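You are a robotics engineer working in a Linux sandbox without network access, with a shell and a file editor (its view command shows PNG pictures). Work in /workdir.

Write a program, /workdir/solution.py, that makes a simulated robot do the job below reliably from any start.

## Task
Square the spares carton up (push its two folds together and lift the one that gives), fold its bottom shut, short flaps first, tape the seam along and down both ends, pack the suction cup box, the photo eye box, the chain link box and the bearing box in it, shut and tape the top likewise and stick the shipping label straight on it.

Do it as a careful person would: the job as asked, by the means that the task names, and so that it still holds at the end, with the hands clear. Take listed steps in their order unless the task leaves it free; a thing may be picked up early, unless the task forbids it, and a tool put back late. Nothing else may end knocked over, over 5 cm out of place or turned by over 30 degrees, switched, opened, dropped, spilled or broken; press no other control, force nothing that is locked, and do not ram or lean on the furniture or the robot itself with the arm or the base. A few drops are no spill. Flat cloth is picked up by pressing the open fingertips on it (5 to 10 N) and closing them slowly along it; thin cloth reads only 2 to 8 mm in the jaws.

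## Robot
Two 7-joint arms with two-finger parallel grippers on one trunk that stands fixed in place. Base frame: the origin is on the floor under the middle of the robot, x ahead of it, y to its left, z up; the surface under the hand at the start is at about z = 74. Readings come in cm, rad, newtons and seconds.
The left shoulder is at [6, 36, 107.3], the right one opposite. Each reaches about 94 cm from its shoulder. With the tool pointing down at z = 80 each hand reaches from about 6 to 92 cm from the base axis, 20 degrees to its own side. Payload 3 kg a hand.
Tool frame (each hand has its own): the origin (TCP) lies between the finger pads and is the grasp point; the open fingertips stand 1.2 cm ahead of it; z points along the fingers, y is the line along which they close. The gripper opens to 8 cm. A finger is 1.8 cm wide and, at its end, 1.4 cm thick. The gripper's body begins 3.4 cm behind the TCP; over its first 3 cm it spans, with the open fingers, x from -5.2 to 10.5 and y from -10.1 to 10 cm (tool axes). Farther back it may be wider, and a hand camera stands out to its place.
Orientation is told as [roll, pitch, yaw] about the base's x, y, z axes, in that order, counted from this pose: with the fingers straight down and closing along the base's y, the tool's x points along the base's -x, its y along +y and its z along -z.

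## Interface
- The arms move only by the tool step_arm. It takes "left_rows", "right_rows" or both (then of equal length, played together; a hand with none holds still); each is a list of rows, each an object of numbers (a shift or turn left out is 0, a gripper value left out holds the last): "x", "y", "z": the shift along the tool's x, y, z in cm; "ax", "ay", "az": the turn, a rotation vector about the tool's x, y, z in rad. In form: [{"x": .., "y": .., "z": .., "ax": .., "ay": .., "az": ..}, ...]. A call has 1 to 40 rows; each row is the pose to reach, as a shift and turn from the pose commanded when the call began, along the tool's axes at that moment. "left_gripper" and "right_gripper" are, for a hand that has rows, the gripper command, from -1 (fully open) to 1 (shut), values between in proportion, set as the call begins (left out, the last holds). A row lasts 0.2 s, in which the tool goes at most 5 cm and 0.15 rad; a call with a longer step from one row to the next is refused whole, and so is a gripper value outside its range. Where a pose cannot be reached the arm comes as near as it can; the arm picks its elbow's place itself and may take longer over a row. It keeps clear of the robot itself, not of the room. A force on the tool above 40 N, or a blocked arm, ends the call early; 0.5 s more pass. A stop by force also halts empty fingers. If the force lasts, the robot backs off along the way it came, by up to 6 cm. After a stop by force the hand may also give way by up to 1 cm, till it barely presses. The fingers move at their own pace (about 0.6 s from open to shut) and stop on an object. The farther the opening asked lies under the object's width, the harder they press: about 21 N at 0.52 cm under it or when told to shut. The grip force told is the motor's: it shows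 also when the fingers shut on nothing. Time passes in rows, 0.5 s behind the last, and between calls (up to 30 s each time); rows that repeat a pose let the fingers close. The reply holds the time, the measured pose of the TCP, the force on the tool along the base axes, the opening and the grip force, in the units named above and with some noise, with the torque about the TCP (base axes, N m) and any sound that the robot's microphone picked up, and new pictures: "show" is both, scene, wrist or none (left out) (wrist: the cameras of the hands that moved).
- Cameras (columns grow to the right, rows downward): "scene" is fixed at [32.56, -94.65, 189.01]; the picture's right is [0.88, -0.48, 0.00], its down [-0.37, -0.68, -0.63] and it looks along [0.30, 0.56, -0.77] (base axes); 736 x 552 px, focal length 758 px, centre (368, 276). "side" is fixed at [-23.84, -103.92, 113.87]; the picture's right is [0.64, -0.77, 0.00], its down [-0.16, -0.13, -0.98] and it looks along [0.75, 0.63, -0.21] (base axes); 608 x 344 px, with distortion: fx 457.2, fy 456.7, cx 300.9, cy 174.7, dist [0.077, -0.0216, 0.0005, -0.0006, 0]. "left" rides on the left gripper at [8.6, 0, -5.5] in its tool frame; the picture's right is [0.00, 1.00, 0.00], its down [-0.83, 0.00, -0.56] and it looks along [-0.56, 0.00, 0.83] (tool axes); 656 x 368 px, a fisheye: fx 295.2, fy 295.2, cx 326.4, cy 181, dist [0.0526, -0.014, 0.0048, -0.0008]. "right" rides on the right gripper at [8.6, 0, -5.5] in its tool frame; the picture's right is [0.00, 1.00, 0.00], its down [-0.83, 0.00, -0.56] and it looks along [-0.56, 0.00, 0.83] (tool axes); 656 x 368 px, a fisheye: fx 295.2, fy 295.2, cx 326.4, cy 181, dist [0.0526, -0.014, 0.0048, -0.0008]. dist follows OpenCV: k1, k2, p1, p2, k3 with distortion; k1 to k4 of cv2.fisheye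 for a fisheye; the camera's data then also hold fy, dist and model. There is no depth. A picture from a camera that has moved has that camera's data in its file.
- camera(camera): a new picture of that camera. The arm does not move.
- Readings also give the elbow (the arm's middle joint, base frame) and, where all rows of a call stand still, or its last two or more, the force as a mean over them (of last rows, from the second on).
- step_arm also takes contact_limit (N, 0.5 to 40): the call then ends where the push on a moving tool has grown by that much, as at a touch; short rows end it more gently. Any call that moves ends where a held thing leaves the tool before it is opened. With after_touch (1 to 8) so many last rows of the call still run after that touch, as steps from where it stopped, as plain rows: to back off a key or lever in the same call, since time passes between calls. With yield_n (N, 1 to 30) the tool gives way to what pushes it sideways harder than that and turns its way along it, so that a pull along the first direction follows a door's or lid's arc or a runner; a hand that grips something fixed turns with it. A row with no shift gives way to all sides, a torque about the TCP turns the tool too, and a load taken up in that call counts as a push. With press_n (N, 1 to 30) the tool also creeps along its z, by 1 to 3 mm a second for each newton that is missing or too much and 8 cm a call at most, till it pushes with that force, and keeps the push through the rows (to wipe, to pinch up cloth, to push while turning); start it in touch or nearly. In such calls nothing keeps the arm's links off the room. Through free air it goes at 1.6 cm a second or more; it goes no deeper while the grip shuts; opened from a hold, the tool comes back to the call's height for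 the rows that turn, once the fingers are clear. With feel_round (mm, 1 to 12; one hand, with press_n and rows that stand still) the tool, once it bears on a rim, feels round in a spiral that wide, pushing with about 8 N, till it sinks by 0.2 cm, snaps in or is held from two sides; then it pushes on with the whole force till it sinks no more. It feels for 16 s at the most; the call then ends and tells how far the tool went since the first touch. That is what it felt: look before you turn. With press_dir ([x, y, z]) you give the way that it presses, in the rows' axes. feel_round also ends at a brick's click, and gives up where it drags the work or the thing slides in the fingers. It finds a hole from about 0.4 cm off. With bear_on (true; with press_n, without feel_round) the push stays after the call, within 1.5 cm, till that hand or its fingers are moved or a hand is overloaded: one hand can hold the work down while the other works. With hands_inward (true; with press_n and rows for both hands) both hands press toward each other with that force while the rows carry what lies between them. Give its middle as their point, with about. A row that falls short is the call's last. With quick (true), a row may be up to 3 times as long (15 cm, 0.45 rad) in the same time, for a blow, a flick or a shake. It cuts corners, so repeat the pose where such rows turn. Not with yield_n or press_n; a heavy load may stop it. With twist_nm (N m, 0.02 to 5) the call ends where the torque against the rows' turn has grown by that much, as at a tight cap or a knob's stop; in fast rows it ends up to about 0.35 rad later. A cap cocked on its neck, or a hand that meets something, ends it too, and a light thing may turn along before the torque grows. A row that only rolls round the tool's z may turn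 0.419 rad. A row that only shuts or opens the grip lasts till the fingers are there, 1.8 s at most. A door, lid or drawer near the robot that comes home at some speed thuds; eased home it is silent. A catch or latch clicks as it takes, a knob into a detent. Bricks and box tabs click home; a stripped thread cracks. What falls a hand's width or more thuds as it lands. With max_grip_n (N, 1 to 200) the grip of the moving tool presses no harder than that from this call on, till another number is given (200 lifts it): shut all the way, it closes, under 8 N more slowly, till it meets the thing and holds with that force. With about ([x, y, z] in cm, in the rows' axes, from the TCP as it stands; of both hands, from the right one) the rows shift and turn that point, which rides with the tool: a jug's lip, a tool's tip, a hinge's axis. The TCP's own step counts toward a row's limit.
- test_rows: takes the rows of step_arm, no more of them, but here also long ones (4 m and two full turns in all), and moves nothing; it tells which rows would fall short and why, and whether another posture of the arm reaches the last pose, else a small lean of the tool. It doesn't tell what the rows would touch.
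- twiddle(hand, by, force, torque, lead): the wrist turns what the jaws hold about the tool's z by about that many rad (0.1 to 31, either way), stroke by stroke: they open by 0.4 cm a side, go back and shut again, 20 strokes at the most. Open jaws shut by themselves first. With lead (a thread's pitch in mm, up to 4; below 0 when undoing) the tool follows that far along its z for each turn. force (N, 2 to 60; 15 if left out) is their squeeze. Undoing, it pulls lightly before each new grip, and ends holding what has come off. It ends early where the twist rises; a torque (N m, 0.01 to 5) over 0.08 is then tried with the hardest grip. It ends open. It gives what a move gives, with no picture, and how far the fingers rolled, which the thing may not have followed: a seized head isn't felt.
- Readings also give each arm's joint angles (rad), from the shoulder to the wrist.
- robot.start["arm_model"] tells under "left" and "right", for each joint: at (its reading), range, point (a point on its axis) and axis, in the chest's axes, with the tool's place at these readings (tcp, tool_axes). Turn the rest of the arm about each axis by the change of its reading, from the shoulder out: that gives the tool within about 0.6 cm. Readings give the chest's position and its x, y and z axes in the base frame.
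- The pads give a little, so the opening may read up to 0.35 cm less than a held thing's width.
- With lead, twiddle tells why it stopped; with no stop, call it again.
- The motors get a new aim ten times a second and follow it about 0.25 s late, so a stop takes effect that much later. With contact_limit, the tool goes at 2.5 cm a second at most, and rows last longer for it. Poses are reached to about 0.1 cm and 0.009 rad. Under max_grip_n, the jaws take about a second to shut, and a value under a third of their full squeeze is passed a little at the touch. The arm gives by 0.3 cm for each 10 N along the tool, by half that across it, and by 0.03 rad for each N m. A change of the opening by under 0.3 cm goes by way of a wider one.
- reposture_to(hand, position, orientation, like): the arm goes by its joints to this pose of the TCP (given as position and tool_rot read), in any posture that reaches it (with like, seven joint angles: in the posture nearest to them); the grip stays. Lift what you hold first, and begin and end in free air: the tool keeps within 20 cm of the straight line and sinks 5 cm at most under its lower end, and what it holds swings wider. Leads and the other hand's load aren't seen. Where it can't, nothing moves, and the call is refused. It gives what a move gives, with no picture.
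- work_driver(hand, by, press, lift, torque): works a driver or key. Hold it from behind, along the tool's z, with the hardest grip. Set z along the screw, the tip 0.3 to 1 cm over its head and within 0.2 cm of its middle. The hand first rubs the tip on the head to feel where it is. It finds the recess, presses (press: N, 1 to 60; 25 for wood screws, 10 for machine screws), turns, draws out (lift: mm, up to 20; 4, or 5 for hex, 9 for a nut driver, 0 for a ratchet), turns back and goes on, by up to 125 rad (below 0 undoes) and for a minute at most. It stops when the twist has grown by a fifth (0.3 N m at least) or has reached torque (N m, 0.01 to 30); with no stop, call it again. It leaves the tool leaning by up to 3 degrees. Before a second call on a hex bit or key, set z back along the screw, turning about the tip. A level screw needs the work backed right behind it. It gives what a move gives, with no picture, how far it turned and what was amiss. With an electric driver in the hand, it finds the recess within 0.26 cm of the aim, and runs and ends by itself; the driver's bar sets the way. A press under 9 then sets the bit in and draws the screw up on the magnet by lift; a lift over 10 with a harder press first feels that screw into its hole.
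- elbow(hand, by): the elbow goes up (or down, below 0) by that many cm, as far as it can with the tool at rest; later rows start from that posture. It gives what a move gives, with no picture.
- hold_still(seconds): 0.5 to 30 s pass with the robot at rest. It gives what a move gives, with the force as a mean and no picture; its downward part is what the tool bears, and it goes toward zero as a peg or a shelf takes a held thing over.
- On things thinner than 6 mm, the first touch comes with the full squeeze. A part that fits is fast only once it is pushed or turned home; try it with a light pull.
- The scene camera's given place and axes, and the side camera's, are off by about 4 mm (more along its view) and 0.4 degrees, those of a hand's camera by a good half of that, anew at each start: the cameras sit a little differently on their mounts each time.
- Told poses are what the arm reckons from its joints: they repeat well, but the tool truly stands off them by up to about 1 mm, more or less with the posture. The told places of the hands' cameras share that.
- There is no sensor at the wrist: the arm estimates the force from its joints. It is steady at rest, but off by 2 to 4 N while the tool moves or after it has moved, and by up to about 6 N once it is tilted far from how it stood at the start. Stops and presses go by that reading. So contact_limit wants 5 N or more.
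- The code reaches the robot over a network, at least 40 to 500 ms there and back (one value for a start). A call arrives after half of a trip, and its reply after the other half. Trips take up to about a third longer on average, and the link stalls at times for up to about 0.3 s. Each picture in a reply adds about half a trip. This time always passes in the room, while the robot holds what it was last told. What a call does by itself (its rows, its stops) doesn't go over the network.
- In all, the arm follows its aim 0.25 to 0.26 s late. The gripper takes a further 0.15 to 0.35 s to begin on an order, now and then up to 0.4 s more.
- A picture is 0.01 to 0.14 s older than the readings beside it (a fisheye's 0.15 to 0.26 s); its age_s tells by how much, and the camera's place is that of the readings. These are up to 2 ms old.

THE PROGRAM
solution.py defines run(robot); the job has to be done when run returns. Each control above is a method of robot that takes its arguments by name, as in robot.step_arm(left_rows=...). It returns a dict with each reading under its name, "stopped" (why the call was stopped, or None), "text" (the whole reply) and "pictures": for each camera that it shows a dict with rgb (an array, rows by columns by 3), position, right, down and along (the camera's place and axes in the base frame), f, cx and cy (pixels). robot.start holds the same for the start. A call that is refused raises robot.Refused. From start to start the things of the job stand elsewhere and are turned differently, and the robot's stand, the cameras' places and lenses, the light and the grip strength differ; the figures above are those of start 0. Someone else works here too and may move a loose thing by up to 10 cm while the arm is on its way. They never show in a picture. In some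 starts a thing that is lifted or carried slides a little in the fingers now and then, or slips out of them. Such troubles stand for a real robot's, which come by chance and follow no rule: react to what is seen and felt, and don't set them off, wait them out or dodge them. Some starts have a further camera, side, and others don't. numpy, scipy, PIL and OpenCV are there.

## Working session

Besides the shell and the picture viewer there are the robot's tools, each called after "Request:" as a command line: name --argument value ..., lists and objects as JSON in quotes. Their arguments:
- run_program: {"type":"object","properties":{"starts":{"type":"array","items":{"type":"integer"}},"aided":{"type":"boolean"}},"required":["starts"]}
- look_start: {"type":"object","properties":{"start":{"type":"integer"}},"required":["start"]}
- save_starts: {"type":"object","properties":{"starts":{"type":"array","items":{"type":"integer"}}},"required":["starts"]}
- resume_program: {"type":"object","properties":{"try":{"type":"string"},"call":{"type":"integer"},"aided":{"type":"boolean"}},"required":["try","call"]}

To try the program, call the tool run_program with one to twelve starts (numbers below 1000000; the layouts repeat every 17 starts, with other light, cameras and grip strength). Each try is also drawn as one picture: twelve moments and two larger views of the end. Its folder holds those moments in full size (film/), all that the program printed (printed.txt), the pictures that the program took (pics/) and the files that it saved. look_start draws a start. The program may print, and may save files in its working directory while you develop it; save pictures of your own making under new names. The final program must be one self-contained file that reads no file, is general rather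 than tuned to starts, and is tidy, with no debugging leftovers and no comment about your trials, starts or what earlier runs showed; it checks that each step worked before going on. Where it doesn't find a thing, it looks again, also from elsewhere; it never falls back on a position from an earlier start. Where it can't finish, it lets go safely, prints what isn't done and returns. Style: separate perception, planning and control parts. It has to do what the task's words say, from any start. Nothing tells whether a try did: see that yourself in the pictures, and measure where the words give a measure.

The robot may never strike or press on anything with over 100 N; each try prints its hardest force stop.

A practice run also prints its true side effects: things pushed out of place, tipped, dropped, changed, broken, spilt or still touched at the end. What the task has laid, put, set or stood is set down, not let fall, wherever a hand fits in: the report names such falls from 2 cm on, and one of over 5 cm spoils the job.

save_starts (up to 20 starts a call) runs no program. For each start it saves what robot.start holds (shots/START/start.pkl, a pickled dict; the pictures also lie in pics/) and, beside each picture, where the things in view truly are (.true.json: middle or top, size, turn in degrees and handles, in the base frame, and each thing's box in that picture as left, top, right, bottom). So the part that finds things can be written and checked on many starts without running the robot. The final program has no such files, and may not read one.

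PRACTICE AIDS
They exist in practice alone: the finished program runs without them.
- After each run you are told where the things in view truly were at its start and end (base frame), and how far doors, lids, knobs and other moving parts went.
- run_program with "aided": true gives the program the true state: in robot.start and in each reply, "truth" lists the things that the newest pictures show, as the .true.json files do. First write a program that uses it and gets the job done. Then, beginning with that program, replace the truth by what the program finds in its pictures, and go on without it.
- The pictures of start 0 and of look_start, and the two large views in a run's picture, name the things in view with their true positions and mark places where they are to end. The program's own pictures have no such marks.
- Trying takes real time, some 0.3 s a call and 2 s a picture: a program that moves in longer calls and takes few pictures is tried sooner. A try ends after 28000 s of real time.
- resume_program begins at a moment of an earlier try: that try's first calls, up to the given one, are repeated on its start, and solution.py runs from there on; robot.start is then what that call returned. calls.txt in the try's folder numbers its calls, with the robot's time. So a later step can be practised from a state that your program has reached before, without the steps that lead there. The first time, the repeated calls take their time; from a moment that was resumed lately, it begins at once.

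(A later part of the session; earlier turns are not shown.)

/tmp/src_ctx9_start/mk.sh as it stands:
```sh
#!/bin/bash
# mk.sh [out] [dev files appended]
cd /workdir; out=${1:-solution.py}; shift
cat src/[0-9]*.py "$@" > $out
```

```bash
cd /workdir; cat src/7_places.py
```

```text
# ============================================= planning: where the work is done

def keyframes(routine):
    """Every few waypoints of a routine."""
    return [waypoint for step in routine for waypoint in step.waypoints[:-1:4] + step.waypoints[-1:]]


def path_of(hand, routine):
    return [waypoint.poses()[hand] for waypoint in keyframes(routine) if hand in waypoint.poses()]


def room_taken(waypoint):
    hands = [placed(hand_balls(WIDE_OPEN), pose) for pose in waypoint.poses().values()]
    return np.vstack(hands + ([balls_of(waypoint.load.blocks())] if waypoint.load is not None else []))


def choose_spot(world, wish, work, ahead=(-6, 2), aside=(-8, 8), turns=(0,), on_bench=7):
    """The spot nearest to the wish where the work has reach, room and the bench under it; else the best one."""
    fixtures = world.blocks(without=[world.carton, *world.boxes.values()])

    def margins(spot):
        yield (spot.pose.p[0] - world.bench.front - on_bench) / 2
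        waypoints = keyframes(work(spot))
        for waypoint in waypoints[::-1]:
            yield min(4 * (reach(hand, pose) - 0.35) for hand, pose in waypoint.poses().items())
            yield clearance(room_taken(waypoint), fixtures) - 1.5

    changes = itertools.product(np.arange(ahead[0], ahead[1] + 1, 1), np.arange(aside[0], aside[1] + 1, 2), turns)
    best, best_margin = None, -np.inf
    for change in sorted(changes, key=lambda change: norm(np.multiply(change, (1, 1, 0.3)))):
        spot, worst = wish.moved(*change), 0.0
        for margin in margins(spot):
            worst = min(worst, margin)
            if worst <= best_margin:
                break
        else:
            best, best_margin = spot, worst
        if best_margin > -0.1:
            break
    return best


FLARED = (0.0, 0.0, -76.0, 0.0)
FOLDED = (48.0, 85.0, 48.0, 85.0)


class Layout:
    """Where the carton stands for each part of the job, and the room that the job needs just over the bench."""

    def __init__(self, world):
        self.world, self.room = world, np.empty((0, 4))
        self.opening = self.reserve(Carton.lying(64, -27.5, 0), opening, ahead=(-5, 2), on_bench=4)
        self.drag_turn = max((1.0, 0.5), key=self.room_to_drag)
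        self.add(dragging(world.carton, self.opening, self.drag_turn))
        opened = Carton.lying(*self.opening.pose.p[:2], 0, skew=26)
        self.standing = self.reserve(Carton.on_flaps(66, -18, 20, skew=26), lambda spot: standing_up(opened, spot))
        self.folding = self.reserve(Carton.on_flaps(65, -14, 58), lambda spot: (
            carrying_by_flaps(self.standing, spot, overbend=137) + folding_short_flaps(spot) + folding_long_flaps(spot)))
        self.taping = self.reserve(Carton.on_flaps(66, -16, 30), lambda spot: (
            carrying_by_ends(self.folding, spot) + holding_shut(replace(spot, flaps=FOLDED))))
        self.turned = self.reserve(Carton.on_bottom(66, -15, 5), lambda spot: turning_over(replace(self.taping, flaps=SHUT), spot))
        self.packing = self.reserve(Carton.on_bottom(65, -7, 57, flaps=FLARED), self.work_at_packing, turns=(-10, 0, 10))
        self.sealing = Carton.on_bottom(*self.taping.pose.p[:2], self.taping.pose.yaw)
        self.add(carrying_by_ends(replace(self.packing, flaps=FOLDED), self.sealing))
        self.labelling = choose_spot(world, Carton.on_bottom(64, -35, 10, flaps=SHUT), lambda spot: (
            carrying_by_ends(self.sealing, spot) + laying_label(label_hand(world.feeder), spot) + dabbing_label(label_place(spot))))

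    def work_at_packing(self, spot):
        upright = replace(spot, flaps=OPEN)
        reaching_in = [stroke(*(Waypoint(left=spot.pose @ at(slot.hand_at, 0, z, hanging(180, slot.lean))) for z in (0, 18)))
                       for slot in SLOTS.values()]
        return carrying_by_flaps(self.turned, upright) + flaring(upright) + reaching_in + folding_long_flaps(spot)

    def room_to_drag(self, turn_by):
        fixtures = self.world.blocks(without=[self.world.carton, *self.world.boxes.values()])
        way = dragging(self.world.carton, self.opening, turn_by)[3].waypoints
        return min(clearance(balls_of(waypoint.load.blocks()), fixtures) for waypoint in way)

    def reserve(self, wish, work, **freedom):
        spot = choose_spot(self.world, wish, work, **freedom)
        self.add(work(spot))
        return spot

    def add(self, routine):
        balls = np.vstack([room_taken(waypoint) for waypoint in keyframes(routine)])
        self.room = np.vstack([self.room, balls[balls[:, 2] - balls[:, 3] < BENCH_Z + 6]])


class Slot(NamedTuple):
    """The boxes go into the carton as two stacks between the short flaps, where the floor is even."""
    side: int           # 1 at the back wall, -1 at the front wall
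    length: float       # room across the seam
    hand_at: float      # place of the TCP across the seam
    lean: float


SLOTS = {SUCTION_CUPS: Slot(1, 9.2, -0.1, 10), PHOTO_EYE: Slot(1, 9.2, 0.3, 6),
         CHAIN_LINKS: Slot(-1, 5.3, -4.3, 23), BEARINGS: Slot(-1, 5.3, -4.3, 14)}
WIDEST_GRASP = 7.2
FAR_LIMIT = 90.0        # what stands behind the things of the job is not known


def sides_of(box):
    """Turns of the hand about a box, with the box's length and width as the hand then has it."""
    length, width = box.size[:2]
    turns = ((0, length, width), (180, length, width), (90, width, length), (270, width, length))
    return [turn for turn in turns if turn[2] <= WIDEST_GRASP]


def packing_grasps(box, slot):
    for turn, length, width in sides_of(box):
        if length <= slot.length:
            middle = slot.side * (HALF_WIDTH - length / 2)
            offset = np.clip(middle - slot.hand_at, 1.1 - length / 2, length / 2 - 1.1)
            yield LEFT, at(0, 0, box.size[2] / 2 - 0.1, rz(turn)) @ at(offset, 0, 0, hanging(0, slot.lean)), width


def shifting_grasps(box):
    for depth, lean, hand, (turn, length, width) in itertools.product((0.8, 0.1), (0, 20, -20, 45), HANDS, sides_of(box)):
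        for offset in (0, 1.4 - length / 2, length / 2 - 1.4):
            yield hand, at(0, 0, box.size[2] / 2 - depth, rz(turn)) @ at(offset, 0, 0, hanging(0, lean)), width


def palm_is_free(poses, box, obstacles):
    """Whether the hand's body clears the bench, the box, the other things and whatever stands behind them."""
    x, _, z, radius = (palm := np.vstack([placed(PALM, pose) for pose in poses])).T
    return ((x + radius - (z - BENCH_Z) / 4).max() < max(FAR_LIMIT, box.pose.p[0] + 2) and (z - radius).min() > BENCH_Z + 0.8
            and clearance(palm, obstacles + box.blocks()) >= 0.9)


def usable_grasps(box, options, obstacles):
    """Those that are in reach and free, with how much room they leave, in the order of the options."""
    for hand, tool, width in options:
        pose = box.pose @ tool
        poses = [pose, pose.raised(3), pose @ at(z=-7), pose.raised(8), pose @ at(z=-12)]
        if palm_is_free(poses, box, obstacles):
            room, gap = max((min(clearance(placed(hand_balls(gap), pose), obstacles), (gap - width) / 2), gap)
                            for gap in np.minimum(width + np.array([1.0, 1.6, 2.6]), WIDE_OPEN))
            if room >= 0.4 and min(reach(hand, pose), reach(hand, pose.raised(11)), reach(hand, poses[-1])) >= 0.3:
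                yield room, Grasp(hand, tool, width, gap)


def packing_grasp(world, carton, spare, box):
    """The roomiest grasp with which the left hand can take a box to the carton, or None."""
    gone = [world.boxes.get(other) for other in SPARES[:SPARES.index(spare) + 1]]
    obstacles = world.blocks(without=[world.carton, *gone]) + carton.blocks()
    options = [option for option in packing_grasps(box, SLOTS[spare])
               if -172 < wrapped((box.pose @ option[1]).heading - carton.pose.yaw - 180) < 20]
    return max(usable_grasps(box, options, obstacles), key=lambda found: round(found[0], 1), default=(0, None))[1]


def well_placed(world, layout, spare, box, to_spare=0.0):
    """Whether a box is out of the way and can be packed from where it lies."""
    return (clearance(layout.room, box.blocks()) >= 1.0 + to_spare
            and packing_grasp(world, layout.packing, spare, replace(box, pose=box.pose.moved(to_spare, -to_spare))) is not None
            and packing_grasp(world, layout.packing, spare, box) is not None)


def is_free(world, spare, place, room):
    balls = balls_of(place.blocks())
    return (balls[:, 0].min() > world.bench.front + 1 and balls[:, 1].max() < world.bench.left - 1
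            and clearance(balls, world.blocks(without=[world.boxes[spare]])) >= room)


def free_places(world, spare, y_range):
    """Places for a box, the most out of the way first."""
    box = world.boxes[spare]
    turns = [turn for turn in wrapped(np.arange(0, 360, 90) - box.pose.yaw) if abs(turn) < 120]
    grid = itertools.product(np.arange(world.bench.front + 4, 84, 1.5), np.arange(*y_range, 1.5), turns)
    for x, y, turn in sorted(grid, key=lambda spot: abs(spot[2]) / 90 - 0.3 * spot[0] - spot[1]):
        place = box.moved(*(x, y) - box.pose.p[:2], turn)
        if is_free(world, spare, place, 2.0):
            yield place


def shifting_plan(world, layout, spare):
    """A grasp and a better place for a box, or None. What only the right hand reaches is first brought near."""
    box = world.boxes[spare]
    obstacles = world.blocks(without=[box])
    grasps = [grasp for _, grasp in sorted(usable_grasps(box, shifting_grasps(box), obstacles),
                                           key=lambda found: -min(found[0], 0.8))]
    settled = [other for other in world.boxes if other != spare and well_placed(world, layout, other, world.boxes[other])]

    def good(place):
        after = replace(world, boxes={**world.boxes, spare: place})
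        return well_placed(after, layout, spare, place, 1.0) and all(well_placed(after, layout, other, after.boxes[other])
                                                                     for other in settled)

    def near(place):
        return any(usable_grasps(place, packing_grasps(place, SLOTS[spare]), obstacles))

    by_left = [grasp for grasp in grasps if grasp.hand == LEFT]
    places = filter(good, free_places(world, spare, (4, 32))) if by_left else filter(near, free_places(world, spare, (-10, 10)))
    for place in places if grasps else ():
        for grasp in (by_left or grasps)[:12]:
            tools = [box.pose.toward(place.pose, share).raised(8) @ grasp.tool for share in np.linspace(0, 1, 7)]
            if any(usable_grasps(place, [grasp[:3]], obstacles)) and best_posture(grasp.hand, tools)[1] > 0.1:
                return grasp, place
    return None


def way_to_slide(box, place, obstacles):
    """A routine that draws a box to a place, or None."""
    leans = ((0, 0), (20, 0), (0, 15), (0, -15), (20, 15), (20, -15), (35, 0), (48, 0))
    for (outward, sideways), hand, azimuth in itertools.product(leans, HANDS, range(90, 450, 30)):
        x, y, _ = box.pose.p - MIRROR[hand] @ SHOULDER
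        routine = sliding_box(hand, rz(np.degrees(np.arctan2(y, x))) @ ry(-outward) @ rx(sideways) @ hanging(azimuth), box, place)
        path = path_of(hand, routine)
        if palm_is_free(path, box, obstacles) and best_posture(hand, path)[1] > 0.2:
            return routine
    return None


def sliding_plan(world, spare):
    """A routine that draws a box to where it can be grasped; None if there is none, or no need."""
    box = world.boxes[spare]
    obstacles = world.blocks(without=[box])
    room = min(0.8, clearance(balls_of(box.blocks()), obstacles) - 0.2)

    def graspable(place):
        return any(found[0] > 0.75 for found in usable_grasps(place, shifting_grasps(box), obstacles))

    for distance, heading in () if graspable(box) else itertools.product((5, 8, 11, 14), (180, 150, 210, 120, 240, 90, 270, 45)):
        way = [box.moved(*distance * share * rz(heading)[:2, 0]) for share in shares(distance / 2)]
        if all(is_free(world, spare, place, room) for place in way) and graspable(way[-2]):
            if routine := way_to_slide(box, way[-1], obstacles):
                return routine
    return None


def carrying_height(world, spare, grasp, place):
    """The lowest level at which a box passes over everything on its way."""
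    box = world.boxes[spare]
    for height in BENCH_Z + np.array([2.5, 5.5, 9.5, 20.0]):
        way = setting_box(box, grasp, [place], height)[0].waypoints
        if clearance(np.vstack([room_taken(waypoint) for waypoint in way]), world.blocks(without=[box])) > 1.5:
            break
    return height


def descent_into(carton, packed, box, grasp, slot):
    """Places of a box on its way down into the carton: off the wall, at the wall, and as low as the hand goes."""
    axes = hanging(180, slot.lean) @ grasp.tool.R.T
    half = np.abs(axes) @ box.size / 2
    bounds = [(other.pose.p, np.abs(other.pose.R) @ other.size / 2) for other in packed]
    walls = replace(carton, pose=at()).blocks()
    for side in (slot.side, -slot.side):
        across = side * (HALF_WIDTH - 0.1 - half[0])
        under = [middle[2] + size[2] for middle, size in bounds
                 if (np.abs(middle[:2] - (across, 0)) < size[:2] + half[:2] - 0.2).all()]
        rest = max([FLOOR] + under) + half[2]
        clear = [z for z in rest + np.arange(0.15, 4.0, 0.1)
                 if clearance(placed(PALM, at(across, 0, z, axes) @ grasp.tool), walls[:2] + walls[6:8]) > 0.15]
        if clear and rest + half[2] < SHORT_CREASE:
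            over = max([clear[0]] + [middle[2] + size[2] + half[2] + 0.5 for middle, size in bounds])
            return [replace(box, pose=carton.pose @ at(x, 0, z, axes))
                    for x, z in ((across - 0.8 * side, over), (across, over), (across, clear[0]))]
    raise Trouble("no room is left in the carton")


# ====================================================== planning: ways of the arms

REST = {LEFT: at(48, 42, 114, hanging(150)), RIGHT: at(54, -56, 110, hanging(200))}
BACKDROP = Block(at(FAR_LIMIT + 22, 0, BENCH_Z + 20), (20, 100, 20))


def viewpoint(target, azimuth, distance, slant):
    """The tool whose camera sees the target above its fingers, from that side and slant."""
    axes = hanging(azimuth, 24 - slant)
    eye = target + distance * (rz(azimuth) @ ry(slant) @ UP)
    return Pose(eye - axes @ CAMERA.p, axes)


def reachable_view(hand, target, azimuth, distance, slant, obstacles):
    for turn, farther in itertools.product((0, 25, -25, 50, -50, 90, -90), (0, 10, 20)):
        for pose in (viewpoint(target, azimuth + turn, distance + farther, slant + more) for more in (0, 15)):
            if reach(hand, pose) > 0.35 and clearance(placed(hand_balls(WIDE_OPEN), pose), obstacles + [BACKDROP]) > 3:
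                return pose
    return None


def distance_between(balls, others):
    return (norm(balls[:, None, :3] - others[:, :3]) - balls[:, 3:] - others[:, 3]).min()


def in_the_way(balls, routine):
    wrists = [[*pose.to_base((0, 0, -12)), 14] for waypoint in keyframes(routine) for pose in waypoint.poses().values()]
    return distance_between(balls, np.array(wrists)) < 6


def arm_balls(hand, joints, carried):
    tool, links = forward(hand, joints)
    return np.vstack([links, placed(carried, tool)])


def joint_ways(hand, start, goal, carried, obstacles, other_arm):
    """Lists of postures by which an arm gets to the goal without touching anything, the shortest first."""
    def room(joints):
        balls = arm_balls(hand, joints, carried)
        return np.array([clearance(balls, [block]) for block in obstacles + [BACKDROP]] + [distance_between(balls, other_arm) - 2])

    def lifted(joints, up):
        tool = forward(hand, joints)[0]
        found = nearest_posture(hand, drawn_in(hand, tool.raised(up), up / 3), joints)
        return joints if found is None else found

    @cache
    def free(first, second):
        steps = shares(np.abs(stops[second] - stops[first]).max() / 0.05)
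        return all((room(mix(stops[first], stops[second], share)) >= needed).all() for share in np.r_[steps[3::7], steps])

    needed, middle = np.minimum(2.5, np.minimum(room(start), room(goal)) - 0.3), mix(start, goal, 0.5)
    vias = [lifted(joints, up) for joints in (start, middle, goal) for up in (10, 20)] + [best_posture(hand, [REST[hand]])[0]]
    vias += list(np.clip(np.random.default_rng(0).normal(lifted(middle, 15), 0.4, (60, 7)), JOINT_MIN + 0.3, JOINT_MAX - 0.3))
    stops = np.array([goal, start] + [via for via in vias if (room(via) >= needed).all()])
    lengths = norm(stops[:, None] - stops) + 0.1
    while (toward_goal := dijkstra(lengths.T, indices=0, return_predecessors=True)[1])[1] >= 0:
        way = [1]
        while way[-1]:
            way.append(toward_goal[way[-1]])
        blocked = next((leg for leg in zip(way, way[1:]) if not free(*sorted(leg))), None)
        if blocked is None:
            yield stops[way]
        lengths[blocked or tuple(way[:2])] = np.inf


# ================================================ planning: what to do next

def is_at(thing, spot, within=3.0):
    return norm((thing.pose.p - spot.pose.p)[:2]) < within and thing.pose.angle(spot.pose) < 2.5 * within


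def to_draw_near(carton, layout):
    """The next routine for the carton as it is, and the carton as it should then be; None when that is done."""
    if is_at(carton, layout.opening, 3.0 if carton.skew < 18 else 5.0):
        return None
    return dragging(carton, layout.opening, layout.drag_turn), layout.opening


def to_square(carton, layout):
    if carton.lies:
        if move := to_draw_near(carton, layout):
            return move
        if carton.skew < 18:
            return opening(carton), Carton.lying(*carton.pose.p[:2] + (0, 1.2), carton.pose.yaw, 26)
        spot = replace(layout.standing, skew=carton.skew)
        return standing_up(carton, spot), spot
    if abs(carton.skew - 90) > 6:
        return carrying_by_flaps(carton, layout.folding, 137 if carton.skew < 90 else 70), layout.folding
    return None


def to_shut(carton, folding, taping):
    back, left, front, right = carton.flaps
    if min(back, front) < 25:
        if max(carton.flaps) < 25 and not is_at(carton, folding):
            return carrying_by_flaps(carton, folding), folding
        if min(left, right) < 56:
            return folding_short_flaps(carton), replace(carton, flaps=(back, 68.0, front, 68.0))
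        return folding_long_flaps(carton), replace(carton, flaps=FOLDED)
    return to_stand(carton, taping, 2.0)


def to_stand(carton, spot, within=4.0):
    return None if is_at(carton, spot, within) else (carrying_by_ends(carton, spot), replace(spot, flaps=carton.flaps))


def to_receive(carton, layout):
    if carton.flaps == SHUT:
        return to_stand(carton, layout.taping) or (turning_over(carton, layout.turned), layout.turned)
    if not is_at(carton, layout.packing, 2.0):
        return carrying_by_flaps(carton, layout.packing, splay=20), replace(layout.packing, flaps=carton.flaps)
    if carton.flaps[FRONT_FLAP] > -68:
        return flaring(carton), carton.with_flap(FRONT_FLAP, FLARED[FRONT_FLAP])
    return None


def ease_at_gun(world, routine):
    """Below zero where the hand would touch something or the arm cannot follow."""
    path = path_of(RIGHT, routine)
    free = clearance(np.vstack([placed(hand_balls(5.2), pose) for pose in path]), world.blocks(without=[world.gun])) > 0.5
    return best_posture(RIGHT, path)[1] + 0.1 if free else -np.inf


def lies_ready(world):
    return world.gun.hub_up and abs(world.gun.pose.yaw) < 75 and ease_at_gun(world, taking_gun(world.gun)) > 0


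def to_get_gun(world):
    """The routine that takes the gun or, where it lies awkwardly, first lays it ready or draws it near."""
    gun, place = world.gun, Gun(at(world.bench.front + 10, -55, BENCH_Z + Gun.HEIGHT, rz(-30)))
    if lies_ready(world):
        return taking_gun(gun)
    options = [(ease_at_gun(world, routine := relaying_gun(gun, place, facing, follow, laps)) - 0.1 * abs(laps), routine)
               for facing, follow, laps in itertools.product((1, -1), (0.9, 0.4, 0, -0.4), (0, 1, -1))]
    best, routine = max(options, key=lambda option: option[0])
    if best < -0.1:
        roll = Box(at(*gun.pose.to_base(Gun.ROLL)), (7.0, 7.0, 2 * Gun.HEIGHT), TAPE)
        nearer = 9 * unit(place.pose.p - gun.pose.to_base(Gun.BUTT))
        routine = way_to_slide(roll, roll.moved(*nearer[:2]), world.blocks(without=[gun]))
    if routine is None:
        raise Trouble("the tape gun lies where it cannot be taken")
    return routine


def label_hand(label):
    return max(HANDS, key=lambda hand: min(0.4, *(reach(hand, pose) for pose in path_of(hand, taking_label(hand, label)))))
```

```bash
cd /workdir; cat src/9_job.py
```

```text
# ===================================================================== the job

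TRIES = 4
SURVEY = {LEFT: [((72, 12), 180), ((70, 8), 235), ((70, 8), 100)],          # places on the bench, and from which side
          RIGHT: [((78, -56), 180), ((72, -30), 180), ((72, -30), 270), ((72, -30), 110)]}
TAPING_POSTURE = np.array([-1.1, 1.5, 1.5, 1.35, -0.5, 0.9, -3.4])          # elbow out: one sweep does the whole seam
BEFORE_TAPING = np.array([-18.0, 4, -45])                                   # station of the roller


class Job:
    def __init__(self, robot):
        self.arms = Arms(robot)
        self.world = self.layout = None
        self.gun_grip = GUN_GRIP
        self.gun_place = None       # where the gun was taken from, till it is back

    def steps(self):
        def bottom(carton):
            return to_shut(carton, self.layout.folding, self.layout.taping)

        def top(carton):
            return to_shut(carton, self.layout.packing, self.layout.sealing)

        return [("finding the things", self.survey),
                ("clearing room for the carton", self.clear_room),
                ("squaring the carton up", lambda: self.work(lambda carton: to_square(carton, self.layout))),
                ("folding the bottom", partial(self.work, bottom)),
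                ("taping the bottom", partial(self.tape, bottom)),
                ("turning the carton over", self.open_for_packing),
                *((f"packing the {spare.name}", partial(self.pack, spare)) for spare in SPARES),
                ("folding the top", partial(self.work, top)),
                ("taping the top", partial(self.tape, top)),
                ("sticking the label on", self.stick_label),
                ("putting the tape gun back", self.tidy_gun)]

    # ------------------------------------------------------------------ moving

    def obstacles(self):
        return self.world.obstacles() if self.world else [Block(at(100, 0, BENCH_Z), (50, 100, 12))]

    def go(self, paths, postures=None):
        """Takes hands to the starts of their paths, in postures that suit them."""
        goals = {hand: (path[0], best_posture(hand, path)[0] if postures is None else postures[hand])
                 for hand, path in paths.items()}
        if any(posture is None for _, posture in goals.values()):
            raise Trouble("the work is out of reach")
        for making_way in (None, None, *(hand for hand in HANDS if OTHER[hand] in goals and self.arms.loads[hand] is None)):
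            if making_way is not None:
                self.arms.travel(making_way, REST[making_way], best_posture(making_way, [REST[making_way]])[0], self.obstacles())
            waiting = [hand for hand in goals if self.arms.aims[hand] is not goals[hand][0]]
            if all([self.arms.travel(hand, *goals[hand], self.obstacles()) for hand in sorted(waiting, key=lambda hand: hand == making_way)]):
                return
        raise Trouble("there is no free way for the arms")

    def rest(self, *hands):
        self.go({hand: [REST[hand]] for hand in hands})

    def go_to_start(self, routine):
        hands = routine[0].waypoints[0].poses()
        idle = [hand for hand in HANDS if hand not in hands and self.arms.loads[hand] is None]
        if idle and in_the_way(self.arms.balls(idle[0]), routine):
            self.rest(*idle)
        self.go({hand: path_of(hand, routine) for hand in hands})
        self.arms.play(routine[0])

    def perform(self, routine):
        for step in routine:
            self.arms.play(step)

    def close_in(self, plan, look):
        """Goes to the start of a routine and looks from there, till the thing is where it was planned for."""
        routine = plan()
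        for _ in range(TRIES):
            self.go_to_start(routine)
            look(self.arms.pictures(routine[0].waypoints[0].poses()))
            routine = plan()
            if all(self.arms.aims[hand].distance(pose) < 2 and self.arms.aims[hand].angle(pose) < 10
                   for hand, pose in routine[0].waypoints[0].poses().items()):
                return routine
        raise Trouble("the thing does not stay in its place")

    @contextmanager
    def attempt(self):
        """After a trouble the hands come clear of the work, so that it can be looked at and tried again."""
        try:
            yield
        except Trouble as trouble:
            self.note(trouble)
            self.back_off()

    def note(self, trouble):
        print(f"Trying again: {trouble}")

    def back_off(self):
        """Sets down what was just picked up and lifts the hands; they keep what they have carried away."""
        arms = self.arms
        with suppress(Trouble):
            arms.retrace()
        for hand in (hand for hand in HANDS if arms.loads[hand] is None):
            with suppress(Trouble):
                arms.play(stroke(Waypoint(**{hand: arms.aims[hand]}), gap=min(WIDE_OPEN, arms.gap(hand) + 1.5), dwell=0.6))
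        for hand in HANDS:
            with suppress(Trouble):
                arms.play(stroke(Waypoint(**{hand: (arms.aims[hand] @ at(z=-3)).raised(np.clip(104 - arms.aims[hand].p[2], 0, 22))})))

    def give_up(self):
        """Lowers what the hands still carry till it touches, and lets go."""
        for hand, aim in self.arms.aims.items():
            if self.arms.loads[hand] is not None:
                with suppress(Trouble):
                    self.arms.play(stroke(Waypoint(**{hand: aim.raised(BENCH_Z + 3 - aim.p[2])}), limit=TOUCH / 2))
                self.arms.emptied(hand)
        self.back_off()

    # ----------------------------------------------------------------- looking

    def view(self, target, azimuths, distance=42, slant=30):
        """Pictures of a point, by hand from these sides."""
        poses = {hand: reachable_view(hand, target, azimuth, distance, slant, self.obstacles()) for hand, azimuth in azimuths.items()}
        poses = {hand: [pose] for hand, pose in poses.items() if pose is not None}
        self.go(poses)
        return self.arms.pictures(poses)

    def view_bench(self, count=None, turn=0, distance=48):
        pictures = []
        for hand, views in SURVEY.items():
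            self.rest(OTHER[hand])
            for place, azimuth in views[:count]:
                pictures += self.view(np.r_[place, BENCH_Z], {hand: azimuth + turn}, distance, 20)
        return pictures

    def search(self, find, pictures=()):
        """What `find` sees in these pictures or, failing that, from other places."""
        found = find(pictures) if pictures else None
        found = found or find(self.view_bench(count=2)) or find(self.view_bench(turn=30, distance=38))
        if found is None:
            raise Trouble("a thing is not to be seen")
        return found

    def survey(self):
        pictures = self.view_bench()
        self.arms.mountings, self.world = calibrated(pictures, self.search(find_world, pictures))
        self.layout = Layout(self.world)

    def look_at_carton(self, *guesses):
        guess = guesses[0]
        pictures = self.view(guess.pose.p, {LEFT: guess.pose.yaw + 115, RIGHT: guess.pose.yaw - 115}, slant=35)
        self.world.carton = self.search(lambda pictures: find_carton(pictures, self.world, guesses), pictures)
        return pictures

    def tracked_carton(self, pictures, *in_front):
        world = self.world
        around = world.solids(without=[world.carton]) + [block for thing in in_front for block in thing.solids()]
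        return track_carton(pictures, world.carton, around)

    def confirm_carton(self, pictures):
        if seen := self.tracked_carton(pictures):
            self.world.carton = seen
        else:
            self.look_at_carton(self.world.carton)

    def look_at_box(self, spare, pictures=()):
        self.world.boxes[spare] = self.search(lambda pictures: find_box(pictures, self.world, spare), pictures)

    def look_at_gun(self, pictures=()):
        self.world.gun = self.search(lambda pictures: find_gun(pictures, self.world), pictures)

    def look_at_feeder(self, pictures=()):
        self.world.feeder = self.search(lambda pictures: find_feeder(pictures, self.world), pictures)

    # ------------------------------------------------------------------ carton

    def work(self, next_move):
        """Does what the carton needs next and looks at it again, till it needs nothing more."""
        def plan():
            move = next_move(self.world.carton)
            if move is None:
                raise Trouble("the carton has changed")
            return move[0]

        for _ in range(2 * TRIES + 1):
            if next_move(self.world.carton) is None:
                return
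            result = self.world.carton
            with self.attempt():
                routine = self.close_in(plan, self.confirm_carton)
                result = next_move(self.world.carton)[1]
                self.perform(routine)
            before, self.world.carton = self.world.carton, result
            self.look_at_carton(result, before)
        raise Trouble("the carton does not come out as it should")

    def open_for_packing(self):
        self.work(lambda carton: to_receive(carton, self.layout))

    # ------------------------------------------------------------------- boxes

    def clear_room(self):
        """Boxes that the flat carton hems in get their turn once it has been drawn near."""
        self.arrange_boxes()
        self.work(lambda carton: to_draw_near(carton, self.layout))
        self.arrange_boxes()

    def arrange_boxes(self):
        boxes = self.world.boxes
        for _ in range(TRIES * len(SPARES)):
            misplaced = [spare for spare in boxes if not well_placed(self.world, self.layout, spare, boxes[spare])]
            misplaced.sort(key=lambda spare: -boxes[spare].pose.p[1])
            if not any(map(self.shift, misplaced)) and not any(map(self.slide, misplaced)):
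                return

    def approach_box(self, spare, routine, within):
        """Goes to the start of a routine and gives the box as it is seen from there."""
        planned = self.world.boxes[spare]
        self.go_to_start(routine)
        self.look_at_box(spare, self.arms.pictures(routine[0].waypoints[0].poses()))
        box = self.world.boxes[spare] = self.world.boxes[spare].turned_like(planned)
        if box.pose.distance(planned.pose) > within or box.pose.angle(planned.pose) > 10 or norm(np.subtract(box.size, planned.size)) > 0.4:
            raise Trouble(f"the {spare.name} has been moved")
        self.go_to_start(routine)
        return box

    def take(self, spare, grasp, onward):
        box = self.approach_box(spare, taking_box(self.world.boxes[spare], grasp) + onward, 1.2)
        self.perform(taking_box(box, grasp))
        return box

    def shift(self, spare):
        """Moves a box to a better place; tells whether there was a way to try."""
        plan = shifting_plan(self.world, self.layout, spare)
        if plan is None:
            return False
        grasp, place = plan
        height, descent = carrying_height(self.world, spare, grasp, place), [place.moved(up=1.5), place.moved(up=0.15)]
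        with self.attempt():
            box = self.take(spare, grasp, setting_box(self.world.boxes[spare], grasp, descent, height))
            self.set_down(setting_box(box, grasp, descent, height))
            self.arms.play(stroke(grasp.on(place, 12, held=False)))
        self.look_at_box(spare, self.arms.pictures([grasp.hand]))
        return True

    def set_down(self, routine):
        """A box that touches just short of its place is let go there."""
        lowered = next(number for number, step in enumerate(routine) if step.gap)
        (hand, goal), = routine[lowered].waypoints[0].poses().items()
        try:
            self.perform(routine[:lowered])
        except Trouble:
            if self.arms.pose(hand).distance(goal) > 1.2:
                raise
            routine[lowered] = routine[lowered]._replace(waypoints=[Waypoint(**{hand: self.arms.pose(hand)})])
        self.perform(routine[lowered:])

    def slide(self, spare):
        """Draws a box to where it can be grasped; tells whether there was a way to try."""
        routine = sliding_plan(self.world, spare)
        if routine is None:
            return False
        with self.attempt():
            self.approach_box(spare, routine, 0.8)
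            self.perform(routine)
        self.look_at_box(spare, self.arms.pictures(routine[0].waypoints[0].poses()))
        return True

    def pack(self, spare):
        world = self.world
        for _ in range(2 * TRIES):
            self.open_for_packing()
            grasp = packing_grasp(world, world.carton, spare, world.boxes[spare])
            if grasp is None:
                if self.shift(spare) or self.slide(spare):
                    continue
                break
            with self.attempt():
                self.put_in(spare, grasp)
            pictures = self.view(world.carton.pose.p, {LEFT: world.carton.pose.yaw + 180}, 36, 8)
            self.confirm_carton(pictures)
            if inside := find_packed(pictures, world.carton, spare):
                world.packed[spare] = inside
                del world.boxes[spare]
                return
            self.look_at_box(spare)
        raise Trouble(f"the {spare.name} does not get into the carton")

    def put_in(self, spare, grasp):
        world, arms = self.world, self.arms

        def setting(grasp):
            descent = descent_into(world.carton, world.packed.values(), world.boxes[spare], grasp, SLOTS[spare])
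            return setting_box(world.boxes[spare], grasp, descent, BENCH_Z + 2 * LID + FLAP + 2)

        box = self.take(spare, grasp, setting(grasp))
        arms.play(setting(grasp)[0])
        planned = replace(box, pose=arms.pose(LEFT) @ grasp.tool.inverse())
        pictures = self.view(planned.pose.raised(-4).p, {RIGHT: world.carton.pose.yaw - 110}, 32, 68)
        seen = find_held(pictures, planned, arms.pose(LEFT))
        if seen is None or seen.pose.distance(planned.pose) > 1.5 or seen.pose.angle(planned.pose) > 15:
            raise Trouble(f"the {spare.name} sits badly in the fingers")
        world.carton = self.tracked_carton(pictures + arms.pictures([LEFT]), seen) or world.carton
        self.set_down(setting(grasp._replace(tool=seen.pose.inverse() @ arms.pose(LEFT)))[1:])

    # -------------------------------------------------------------------- tape

    def tape(self, shutting):
        world = self.world
        for _ in range(2 * TRIES):
            self.work(shutting)
            self.take_gun()
            with self.attempt():
                self.use_gun()
            self.return_gun()
            pictures = self.look_at_carton(replace(world.carton, flaps=SHUT), replace(world.carton, flaps=FOLDED))
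            if is_taped(pictures, world.carton):
                with suppress(Trouble):
                    self.tidy_gun()
                return
        raise Trouble("the tape does not cover the seam and both its ends")

    def take_gun(self):
        world = self.world
        for _ in range(2 * TRIES):
            with self.attempt():
                routine = self.close_in(lambda: to_get_gun(world), self.look_at_gun)
                self.perform(routine[:-1])
                if lies_ready(world):
                    self.gun_place = self.gun_place or world.gun
                    self.perform(routine[-1:])
                    world.gun, self.gun_grip = None, GUN_GRIP
                    self.arms.loads[RIGHT] = balls_of(Gun(GUN_GRIP.inverse()).blocks())
                    return
                self.perform(routine[-1:])
            self.look_at_gun()
        raise Trouble("the tape gun does not stay in the hand")

    def return_gun(self):
        routine = returning_gun(self.gun_place, self.gun_grip)
        for _ in range(TRIES):
            if self.arms.loads[RIGHT] is None:
                self.look_at_gun(self.arms.pictures([RIGHT]))
                if is_at(self.world.gun, self.gun_place):
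                    self.gun_place = None
                return
            with self.attempt():
                self.go_to_start(routine)
                self.perform(routine)
        raise Trouble("the tape gun cannot be put back")

    def tidy_gun(self):
        for _ in range(TRIES):
            if self.gun_place is None:
                return
            self.take_gun()
            self.return_gun()
        raise Trouble("the tape gun does not lie in its place")

    def use_gun(self):
        world, arms = self.world, self.arms
        ready = roller_at(world.carton, GUN_GRIP, *BEFORE_TAPING)
        self.go({RIGHT: [ready.right]}, {RIGHT: nearest_posture(RIGHT, ready.right, TAPING_POSTURE)})
        pictures = self.view(ready.load.pose.p, {LEFT: 170}, 38, 60)
        self.go_to_start(holding_shut(world.carton))
        pictures += arms.pictures([LEFT])
        gun = find_held(pictures, Gun(arms.pose(RIGHT) @ GUN_GRIP.inverse()), arms.pose(RIGHT))
        if gun is not None:
            self.gun_grip = gun.pose.inverse() @ ready.right
        if gun is None or not is_at(gun, ready.load, 4.0):
            raise Trouble("the tape gun sits badly in the fingers")
        carton = self.tracked_carton(pictures, gun)
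        if carton is None:
            raise Trouble("the carton has been moved")
        self.perform(holding_shut(carton))
        world.carton = replace(carton, flaps=SHUT)
        self.run_tape(world.carton, self.gun_grip)

    def run_tape(self, carton, held):
        """One strip: up the right end, along the seam and down the left end, the left hand holding the carton."""
        arms, (_, along, up) = self.arms, carton.pose.R.T

        def roll(*stations, speed=3.0):
            nonlocal station
            waypoints = []
            for goal in np.array(stations):
                count = max(norm((goal - station)[:2]) / (speed * Arms.ROW_TIME), abs(goal - station)[2] / 4)
                waypoints += [roller_at(carton, held, *mix(station, goal, share)) for share in shares(count)]
                station = goal
            arms.play(stroke(*waypoints, speed=20, holds=Gun.GRIP_WIDTH))

        def press(deepest, count, direction, push):
            nonlocal station
            stations = np.linspace(station, deepest, count)
            station = stations[arms.feel([roller_at(carton, held, *each) for each in stations], direction, push)]
            return station

        station = BEFORE_TAPING
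        roll((-13.6, -4.2, -58))
        wall = press((-10.6, -3.8, -58), 13, -along, 4.8)[0]
        roll((wall, 1.1, -58), (wall - 1.3, -0.7, -58), speed=1.5)
        roll((wall - 1.1, 1.6, -30), (-10.2, 2.1, 7))
        top = press((-10.2, 0.3, 7), 13, up, 8)[1]
        roll((-4, top, 7), speed=2)
        arms.play(stroke(on_seam(carton, 5, 25, 10), speed=8))
        self.rest(LEFT)
        arms.lower_elbow(RIGHT, 20)
        roll((10.8, top, 7), (10.8, top + 0.7, 9), (12.9, top + 0.6, 70), (13.4, -0.6, 85))
        self.go({LEFT: [on_seam(carton, 0, 15, up).left for up in (12, 0)]})
        arms.play(stroke(on_seam(carton, 0, 15, -0.7), speed=7))
        wall = press((11.4, -0.6, 85), 14, along, 7)[0]
        roll((wall, -4.7, 85), (wall + 0.6, -4.7, 85), speed=1.5)
        arms.play(stroke(on_seam(carton, 0, 15, 12)))
        self.rest(LEFT)
        roll((17, -4.5, 60), (17, 15, 20), speed=4)

    # ------------------------------------------------------------------- label

    def stick_label(self):
        world = self.world
        for _ in range(TRIES):
            self.work(lambda carton: to_stand(carton, self.layout.labelling))
            hand = label_hand(world.feeder)
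            with self.attempt():
                self.take_label(hand)
            for _ in range(TRIES):
                if self.arms.loads[hand] is not None:
                    with self.attempt():
                        self.lay_label(hand)
            if label := self.label_on_lid():
                break
        else:
            raise Trouble("the label does not get onto the carton")
        with self.attempt():
            self.go_to_start(dabbing_label(label.pose))
            self.perform(dabbing_label(label.pose))
        label = self.label_on_lid()
        if label is None or not is_at(label, Label(label_place(world.carton))):
            raise Trouble("the label does not lie straight on the carton")

    def take_label(self, hand):
        from_above = self.view(self.world.feeder.pose.p, {hand: 180}, 32, 25)
        self.look_at_feeder(from_above)
        self.perform(self.close_in(lambda: taking_label(hand, self.world.feeder), lambda pictures: self.look_at_feeder(from_above + pictures)))
        self.arms.loads[hand] = ball_row((0, 0, 3), (0, 0, 7), 5.0, 2)

    def lay_label(self, hand):
        world = self.world
        self.go_to_start(laying_label(hand, world.carton))
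        pictures = self.view(label_place(world.carton).raised(6).p, {OTHER[hand]: label_place(world.carton, hand).heading}, 32, 30)
        world.carton = self.tracked_carton(pictures) or world.carton
        self.perform(laying_label(hand, world.carton))

    def label_on_lid(self):
        place = label_place(self.world.carton)
        pictures = self.view(place.p, {RIGHT: place.heading + 180}, 30, 10)
        self.confirm_carton(pictures)
        return find_label(pictures, label_place(self.world.carton))


def run(robot):
    job = Job(robot)
    steps = job.steps()
    for number, (_, step) in enumerate(steps):
        try:
            step()
        except (Trouble, robot.Refused) as trouble:
            job.give_up()
            print(f"Stopped: {trouble}. Not done: {', '.join(name for name, _ in steps[number:])}.")
            break
    with suppress(Trouble):
        job.rest(*HANDS)
```

```bash
cd /workdir; cat dev/mkx.py dev/log.py dev/logs.py; cat dev/sub.py; ls runs | tail -20; ls dev
```

```text
"""mkx.py [--aid] [--run R --step N] [--stop M] [files]: builds a dev solution.py; prints the call to resume from"""
import sys, argparse, pickle, glob, subprocess
p=argparse.ArgumentParser(); p.add_argument('--aid',action='store_true'); p.add_argument('--run'); p.add_argument('--step',type=int); p.add_argument('--stop',type=int,default=99); p.add_argument('files',nargs='*'); a=p.parse_args()
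tail=f'\nSTOP = {a.stop}\n'
if a.run:
    d=glob.glob(f'/workdir/runs/{a.run}*')[0]; clock,state=pickle.load(open(d+'/marks.pkl','rb'))[a.step]; tail+=f'RESUME = "{state}"\n'
    print(d.split('/')[-1],[l.strip() for l in open(d+'/calls.txt') if l[0].isdigit() and abs(float(l.split()[1])-clock)<.8])
open('/tmp/tail.py','w').write(tail)
subprocess.run(['/workdir/src/mk.sh','solution.py','dev/truth.py']+['dev/aid.py']*a.aid+['dev/log.py','/tmp/tail.py']+a.files)


# ---------------------------------------------------------------- dev: logging, checkpoints
import pickle, time, os, sys, types, base64, zlib, traceback
def _register():
    m = types.ModuleType('sol'); m.__dict__.update(globals()); sys.modules['sol'] = m
    for c in (Pose, Block, Carton, Box, Spare, Gun, Label, Feeder, Paint, Bench, World, Layout, Picture, Grasp, Waypoint, Stroke): c.__module__ = 'sol'
_init = Picture.__init__
def _pinit(self, data, *a):
    _init(self, data, *a); self.truth = data.get('truth'); self.clock = data.get('clock')
Picture.__init__ = _pinit
def _get(self): return {**{k: v for k, v in self.__dict__.items() if k in ('hand', 'told', 'pose', 'focal', 'centre', 'bend', 'gap', 'other_arm', 'truth', 'clock')}, 'rgb': cv2.imencode('.png', self.rgb)[1].tobytes()}
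def _set(self, d):
    self.__dict__.update(d); self.rgb = cv2.imdecode(np.frombuffer(d['rgb'], np.uint8), 1)
    if 'occluders' in d: o = d['occluders']; self.gap = norm(o[-1, :3] - o[-5, :3]) - FINGER; o = o[:-len(hand_balls(0))]; self.other_arm = o[o[:, 3] > 0]
Picture.__getstate__, Picture.__setstate__ = _get, _set
def _copy(self): o = object.__new__(Picture); o.__dict__.update(self.__dict__); return o
Picture.__copy__ = _copy
def brief(x):
    if isinstance(x, Carton): return f"C({x.pose.p[0]:.1f},{x.pose.p[1]:.1f},{x.pose.yaw:.0f}){'L' if x.lies else ''} k{x.skew:.0f} f" + ','.join(f'{a:.0f}' for a in x.flaps)
    if isinstance(x, Pose): return f"({x.p[0]:.1f},{x.p[1]:.1f},{x.p[2]:.1f},{x.yaw:.0f})"
    if hasattr(x, 'pose'): return type(x).__name__[0] + brief(x.pose)
    if isinstance(x, World): return f"W {x.bench}"
    if isinstance(x, (dict, tuple)): return ''
    return str(x)[:60]
class Proxy:
    def __init__(s, r): s.r, s.start, s.Refused, s.clock, s.n, s.pics = r, r.start, r.Refused, 0, 0, 0
    def __getattr__(s, name):
        def call(**kw):
            s.n += 1
            try: r = getattr(s.r, name)(**kw)
            except s.Refused as e: print(f'  [{s.clock:.0f}] REFUSED', name, kw.get('hand'), str(e)[:150]); raise
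            s.clock = r.get('clock', s.clock)
            if name == 'camera':
                s.pics += 1
                for p in r['pictures'].values(): p['truth'] = r.get('truth'); p['clock'] = s.clock
            h = str(r.get('heard') or '').replace('rip', '').strip(', ')
            if h: print(f'  [{s.clock:.0f}] heard', h)
            return r
        return call
LOG = []; RESUME = None; STOP = 99; QUIET = ('track_carton',); _print = print; LINES = []
def print(*a, end='\n'):
    s = ' '.join(map(str, a)); LINES.append(s + end)
    if os.environ.get('DRY') or 'experiment' in globals() or RESUME or any(k in s for k in ('TROUBLE', 'DONE', 'FAILED', 'clock', 'Error', 'None', 'False', 'thud', 'OFF', 'SLID', 'ON LID')): _print(s, end=end)
def light(x):
    if isinstance(x, Picture):
        if '_light' not in x.__dict__: o = copy(x); o.__dict__.pop('edges', 0); x._light = o
        return x._light
    if isinstance(x, World): return replace(x, boxes=dict(x.boxes), packed=dict(x.packed))
    return type(x)(map(light, x)) if type(x) in (list, tuple) else x
def against_truth(name, a, out):
    """error of a finding; '' where no truth is given"""
    P = a[0]
    if not hasattr(out, 'pose') or not truth_of(P): return ''
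    if name == 'find_packed': out = replace(out, pose=a[1].pose @ out.pose)
    if isinstance(out, Carton):
        t = true_carton(P, out)
        if t is None: return ''
        f = 0 if name == 'track_carton' or out.flaps == SHUT else np.abs(np.subtract(t.flaps, out.flaps))[::1 + (min(out.flaps[::2]) > 25)].max()
        d, g = t.pose.distance(out.pose), t.pose.angle(out.pose); return f'e{d:.1f}/{g:.0f}/{f:.0f}' + (' OFF ' + brief(t)) * bool(d > .6 or g > 3 or f > 8 or abs(t.skew - out.skew) > 4)
    if isinstance(out, Gun):
        t = next((t for n, t in truth_of(P).items() if 'gun' in n and 'handles' in t), None)
        if t is None: return ''
        c, h = out.pose.to_local(t['centre']), out.pose.to_local(t['handles'][0]) - (-9.35, -1.75, 0); r = c + (c - h) * 1.5
        return f'e{norm(c):.1f} roller{r.round(1)}' + ' OFF' * bool(norm(r) > .8)
    if isinstance(out, Box): t = true_box(P, next(s for s in SPARES if s.paint == out.paint)); t = t and t.turned_like(out)
    else: t = true_label(P)
    if t is None: return ''
    d, g = t.pose.distance(out.pose), abs(wrapped(t.pose.yaw - out.pose.yaw, 180)); return f'e{d:.1f}/{g:.0f}' + (' OFF ' + brief(t)) * bool(d > .6 or g > 5)
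DEPTH = [0]
def logged(name):
    fn = globals()[name]
    def call(*a, **k):
        if DEPTH[0]: return fn(*a, **k)
        t = time.process_time(); DEPTH[0] += 1
        try: out = fn(*a, **k)
        finally: DEPTH[0] -= 1
        LOG.append((STEP, name, light(a), k, light(out)))
        try: e = against_truth(name, a, out)
        except Exception as x: e = repr(x)
        if name == 'find_held' and out: e += f' slid {(a[2].to_local(out.pose.p) - a[2].to_local(a[1].pose.p)).round(1)} {out.pose.angle(a[1].pose):.0f}' + ' SLID' * bool(out.pose.distance(a[1].pose) > 1)
        if name == 'find_label' and out: e += ' ON LID ' + brief(a[1].inverse() @ out.pose)
        if name == 'is_taped': e += str(np.round(tape_cover(a[0], replace(a[1], flaps=SHUT)), 2))
        print(f'  [{ROBOT.clock:.0f}]', name, *(s.name[:2] for s in a if isinstance(s, Spare)), brief(out), e, *([f'{time.process_time() - t:.0f}s'] if time.process_time() - t > 5 else []))
        return out
    globals()[name] = call
def _note(self, t): print(f'  [{ROBOT.clock:.0f}] TROUBLE', f's{STEP}', str(t).split(';')[0][:110], '<', ' '.join(f'{f.name}:{f.lineno}' for f in traceback.extract_tb(t.__traceback__)[1:4] if f.name not in ('perform', 'play', 'check', '_lplay')), LAST[0], np.round(self.arms.pose(LEFT).p), np.round(self.arms.pose(RIGHT).p))
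Job.note = _note
LAST = ['']; NAMED = {}; _stroke0 = stroke
def stroke(*a, **k):
    s = _stroke0(*a, **k); f = sys._getframe(1)
    while f.f_code.co_name in ('pinch', 'through', 'stroke'): f = f.f_back
    NAMED[id(s)] = f'{f.f_code.co_name}:{f.f_lineno}'; return s
_play0 = Arms.play
def _lplay(self, step): LAST[0] = NAMED.get(id(step)); _play0(self, step); LAST[0] = ''
Arms.play = _lplay
_feel = Arms.feel
def _lfeel(self, *a):
    n = _feel(self, *a); print(f'  [{ROBOT.clock:.0f}] felt', n, self.force(RIGHT)); return n
Arms.feel = _lfeel
_pictures = Arms.pictures
def _lpictures(self, hands):
    out = _pictures(self, hands); LOG.append((STEP, 'pictures', (out,), dict(aims=dict(self.aims), gaps={h: self.gap(h) for h in HANDS}), None)); return out
Arms.pictures = _lpictures
def dev_job(robot):
    global ROBOT, STEP, JOB
    _register(); STEP = 0
    for n in list(globals()):
        if n.startswith(('find_', 'track_')) or n in ('calibrated', 'is_taped'): logged(n)
    ROBOT = robot = Proxy(robot); JOB = job = Job(robot); first = 0; marks = {}
    if RESUME: first, job.world, job.layout, job.arms.mountings = pickle.loads(zlib.decompress(base64.b64decode(RESUME)))
    return job, first
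def run(robot):
    global STEP
    t0 = time.time(); job, first = dev_job(robot); robot = ROBOT; marks = {}
    try:
        if 'experiment' in globals(): return experiment(job)
        for STEP, (name, step) in list(enumerate(job.steps()))[first:STOP]:
            if job.layout and STEP > 3: job.layout.room = job.layout.room[::5].astype(np.float32)
            marks[STEP] = (robot.clock, base64.b64encode(zlib.compress(pickle.dumps((STEP, job.world, job.layout, job.arms.mountings)))).decode())
            print(f'{STEP} {name} [{robot.clock:.0f}]'); step()
        if STOP == 99: job.rest(*HANDS)
        print('DONE', end=' ')
    except Trouble as t: job.note(t); print('FAILED', end=' '); job.give_up()
    except Exception: print(traceback.format_exc()[-900:])
    finally:
        print(f'clock {robot.clock:.0f} calls {robot.n} pics {robot.pics} real {time.time() - t0:.0f} cpu {time.process_time():.0f}')
        if not os.environ.get('DRY'): open('lines.txt', 'w').write(''.join(LINES)); pickle.dump(marks, open('marks.pkl', 'wb')); pickle.dump(LOG, open('log.pkl', 'wb'))
"""loads the current sources and log.pkl files"""
import sys, subprocess, glob, os; sys.path.insert(0,'/workdir/dev')
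_f=f'/tmp/m{os.getpid()}.py'; subprocess.run(['/workdir/src/mk.sh',_f,'dev/truth.py','dev/log.py']); exec(compile(open(_f).read(),_f,'exec')); _register()
np.set_printoptions(precision=2,suppress=True,linewidth=170)
def load_log(run): return pickle.load(open(glob.glob(f'/workdir/runs/{run}*')[0]+'/log.pkl','rb'))
def sheet(images,cols,scale=1.0,out='/workdir/pics/m.png',names=None):
    ims=[cv2.resize(i,None,fx=scale,fy=scale,interpolation=cv2.INTER_AREA if scale<1 else cv2.INTER_CUBIC) for i in images]
    for k,i in enumerate(ims): cv2.putText(i,str(names[k] if names else k),(3,14),0,.5,(255,255,0),1)
    ims+= [ims[0]*0]*(-len(ims)%cols)
    cv2.imwrite(out,np.vstack([np.hstack(ims[i:i+cols]) for i in range(0,len(ims),cols)])[...,::-1])
print=_print
def drawn(p,things,scale=2,around=(),half=None):
    im=cv2.resize(p.rgb,None,fx=scale,fy=scale,interpolation=cv2.INTER_CUBIC)
    for t,c in zip(things,[(0,255,0),(255,0,255),(0,255,255),(255,255,0)]*3):
        if t is None: continue
        for s in outline_in([p],t,around):
            for q in (s.pixels+.5)*scale-.5: cv2.circle(im,tuple((q*16).round().astype(int)),14,c,-1,cv2.LINE_AA,4)
    if half:
        u,v=(p.pixels(next(t for t in things if t).pose.p).clip(0,(655,367))*scale).astype(int); im=np.pad(im,((half,half),(half,half),(0,0)))[v:v+2*half,u:u+2*half]
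    return im[::-1,::-1].copy()
SURVEYS=['048_start11','049_start7','049_start14','049_start2','049_start9']+[f'051_start{i}' for i in range(17,29)]
def survey(run):
    f=f'/workdir/runs/{run}/survey7.pkl'
    if not os.path.exists(f): pickle.dump([a[0] for s,n,a,k,o in load_log(run) if n=='calibrate'][0],open(f,'wb'))
    return pickle.load(open(f,'rb'))
def cal(run): return pickle.load(open(f'/workdir/runs/{run}/cal.pkl','rb'))
def recal(P,m):
    for p in P: p.pose=p.told@m[p.hand]
    return P
FULL=SURVEYS[:5]
def calls(run,*names):
    m=cal(run)[0]
    return [(s,n,(recal(a[0],m),*a[1:]),k,o) for s,n,a,k,o in load_log(run) if n in names]
def sub(f,a,b):
    f='/workdir/'+f; s=open(f).read(); assert s.count(a)==1,(f,a,s.count(a)); open(f,'w').write(s.replace(a,b))
def between(f,a,b,new):
    f='/workdir/'+f; s=open(f).read(); i=s.index(a); j=s.index(b,i) if b else len(s); open(f,'w').write(s[:i]+new+s[j:])
051_start17
051_start18
051_start19
051_start20
051_start21
051_start22
051_start23
051_start24
051_start25
051_start26
051_start27
051_start28
052_start34
052_start35
052_start37
052_start38
052_start39
052_start40
heldbox.pkl
taped.pkl
aid.py
base.py
coll.py
dry.py
dry.sh
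dryall.sh
e.py
e029.py
e035.py
e037.py
e038.py
e043.py
e044.py
end3.py
exp1.py
exp2.py
fake.py
fold.py
gun.py
ik.py
kin.py
last.sh
layouts.py
log.py
logs.py
mk.sh
mkx.py
mont.py
o17.py
p_carton.py
p_held.py
p_rest.py
p_survey.py
plan17.py
s_tape.py
s_tape2.py
s_tape3.py
s_tape4.py
s_tape5.py
sub.py
survey.py
t1.py
t2.py
t3.py
t4.py
t5.py
t6.py
truth.py
two.sh
x.py
```

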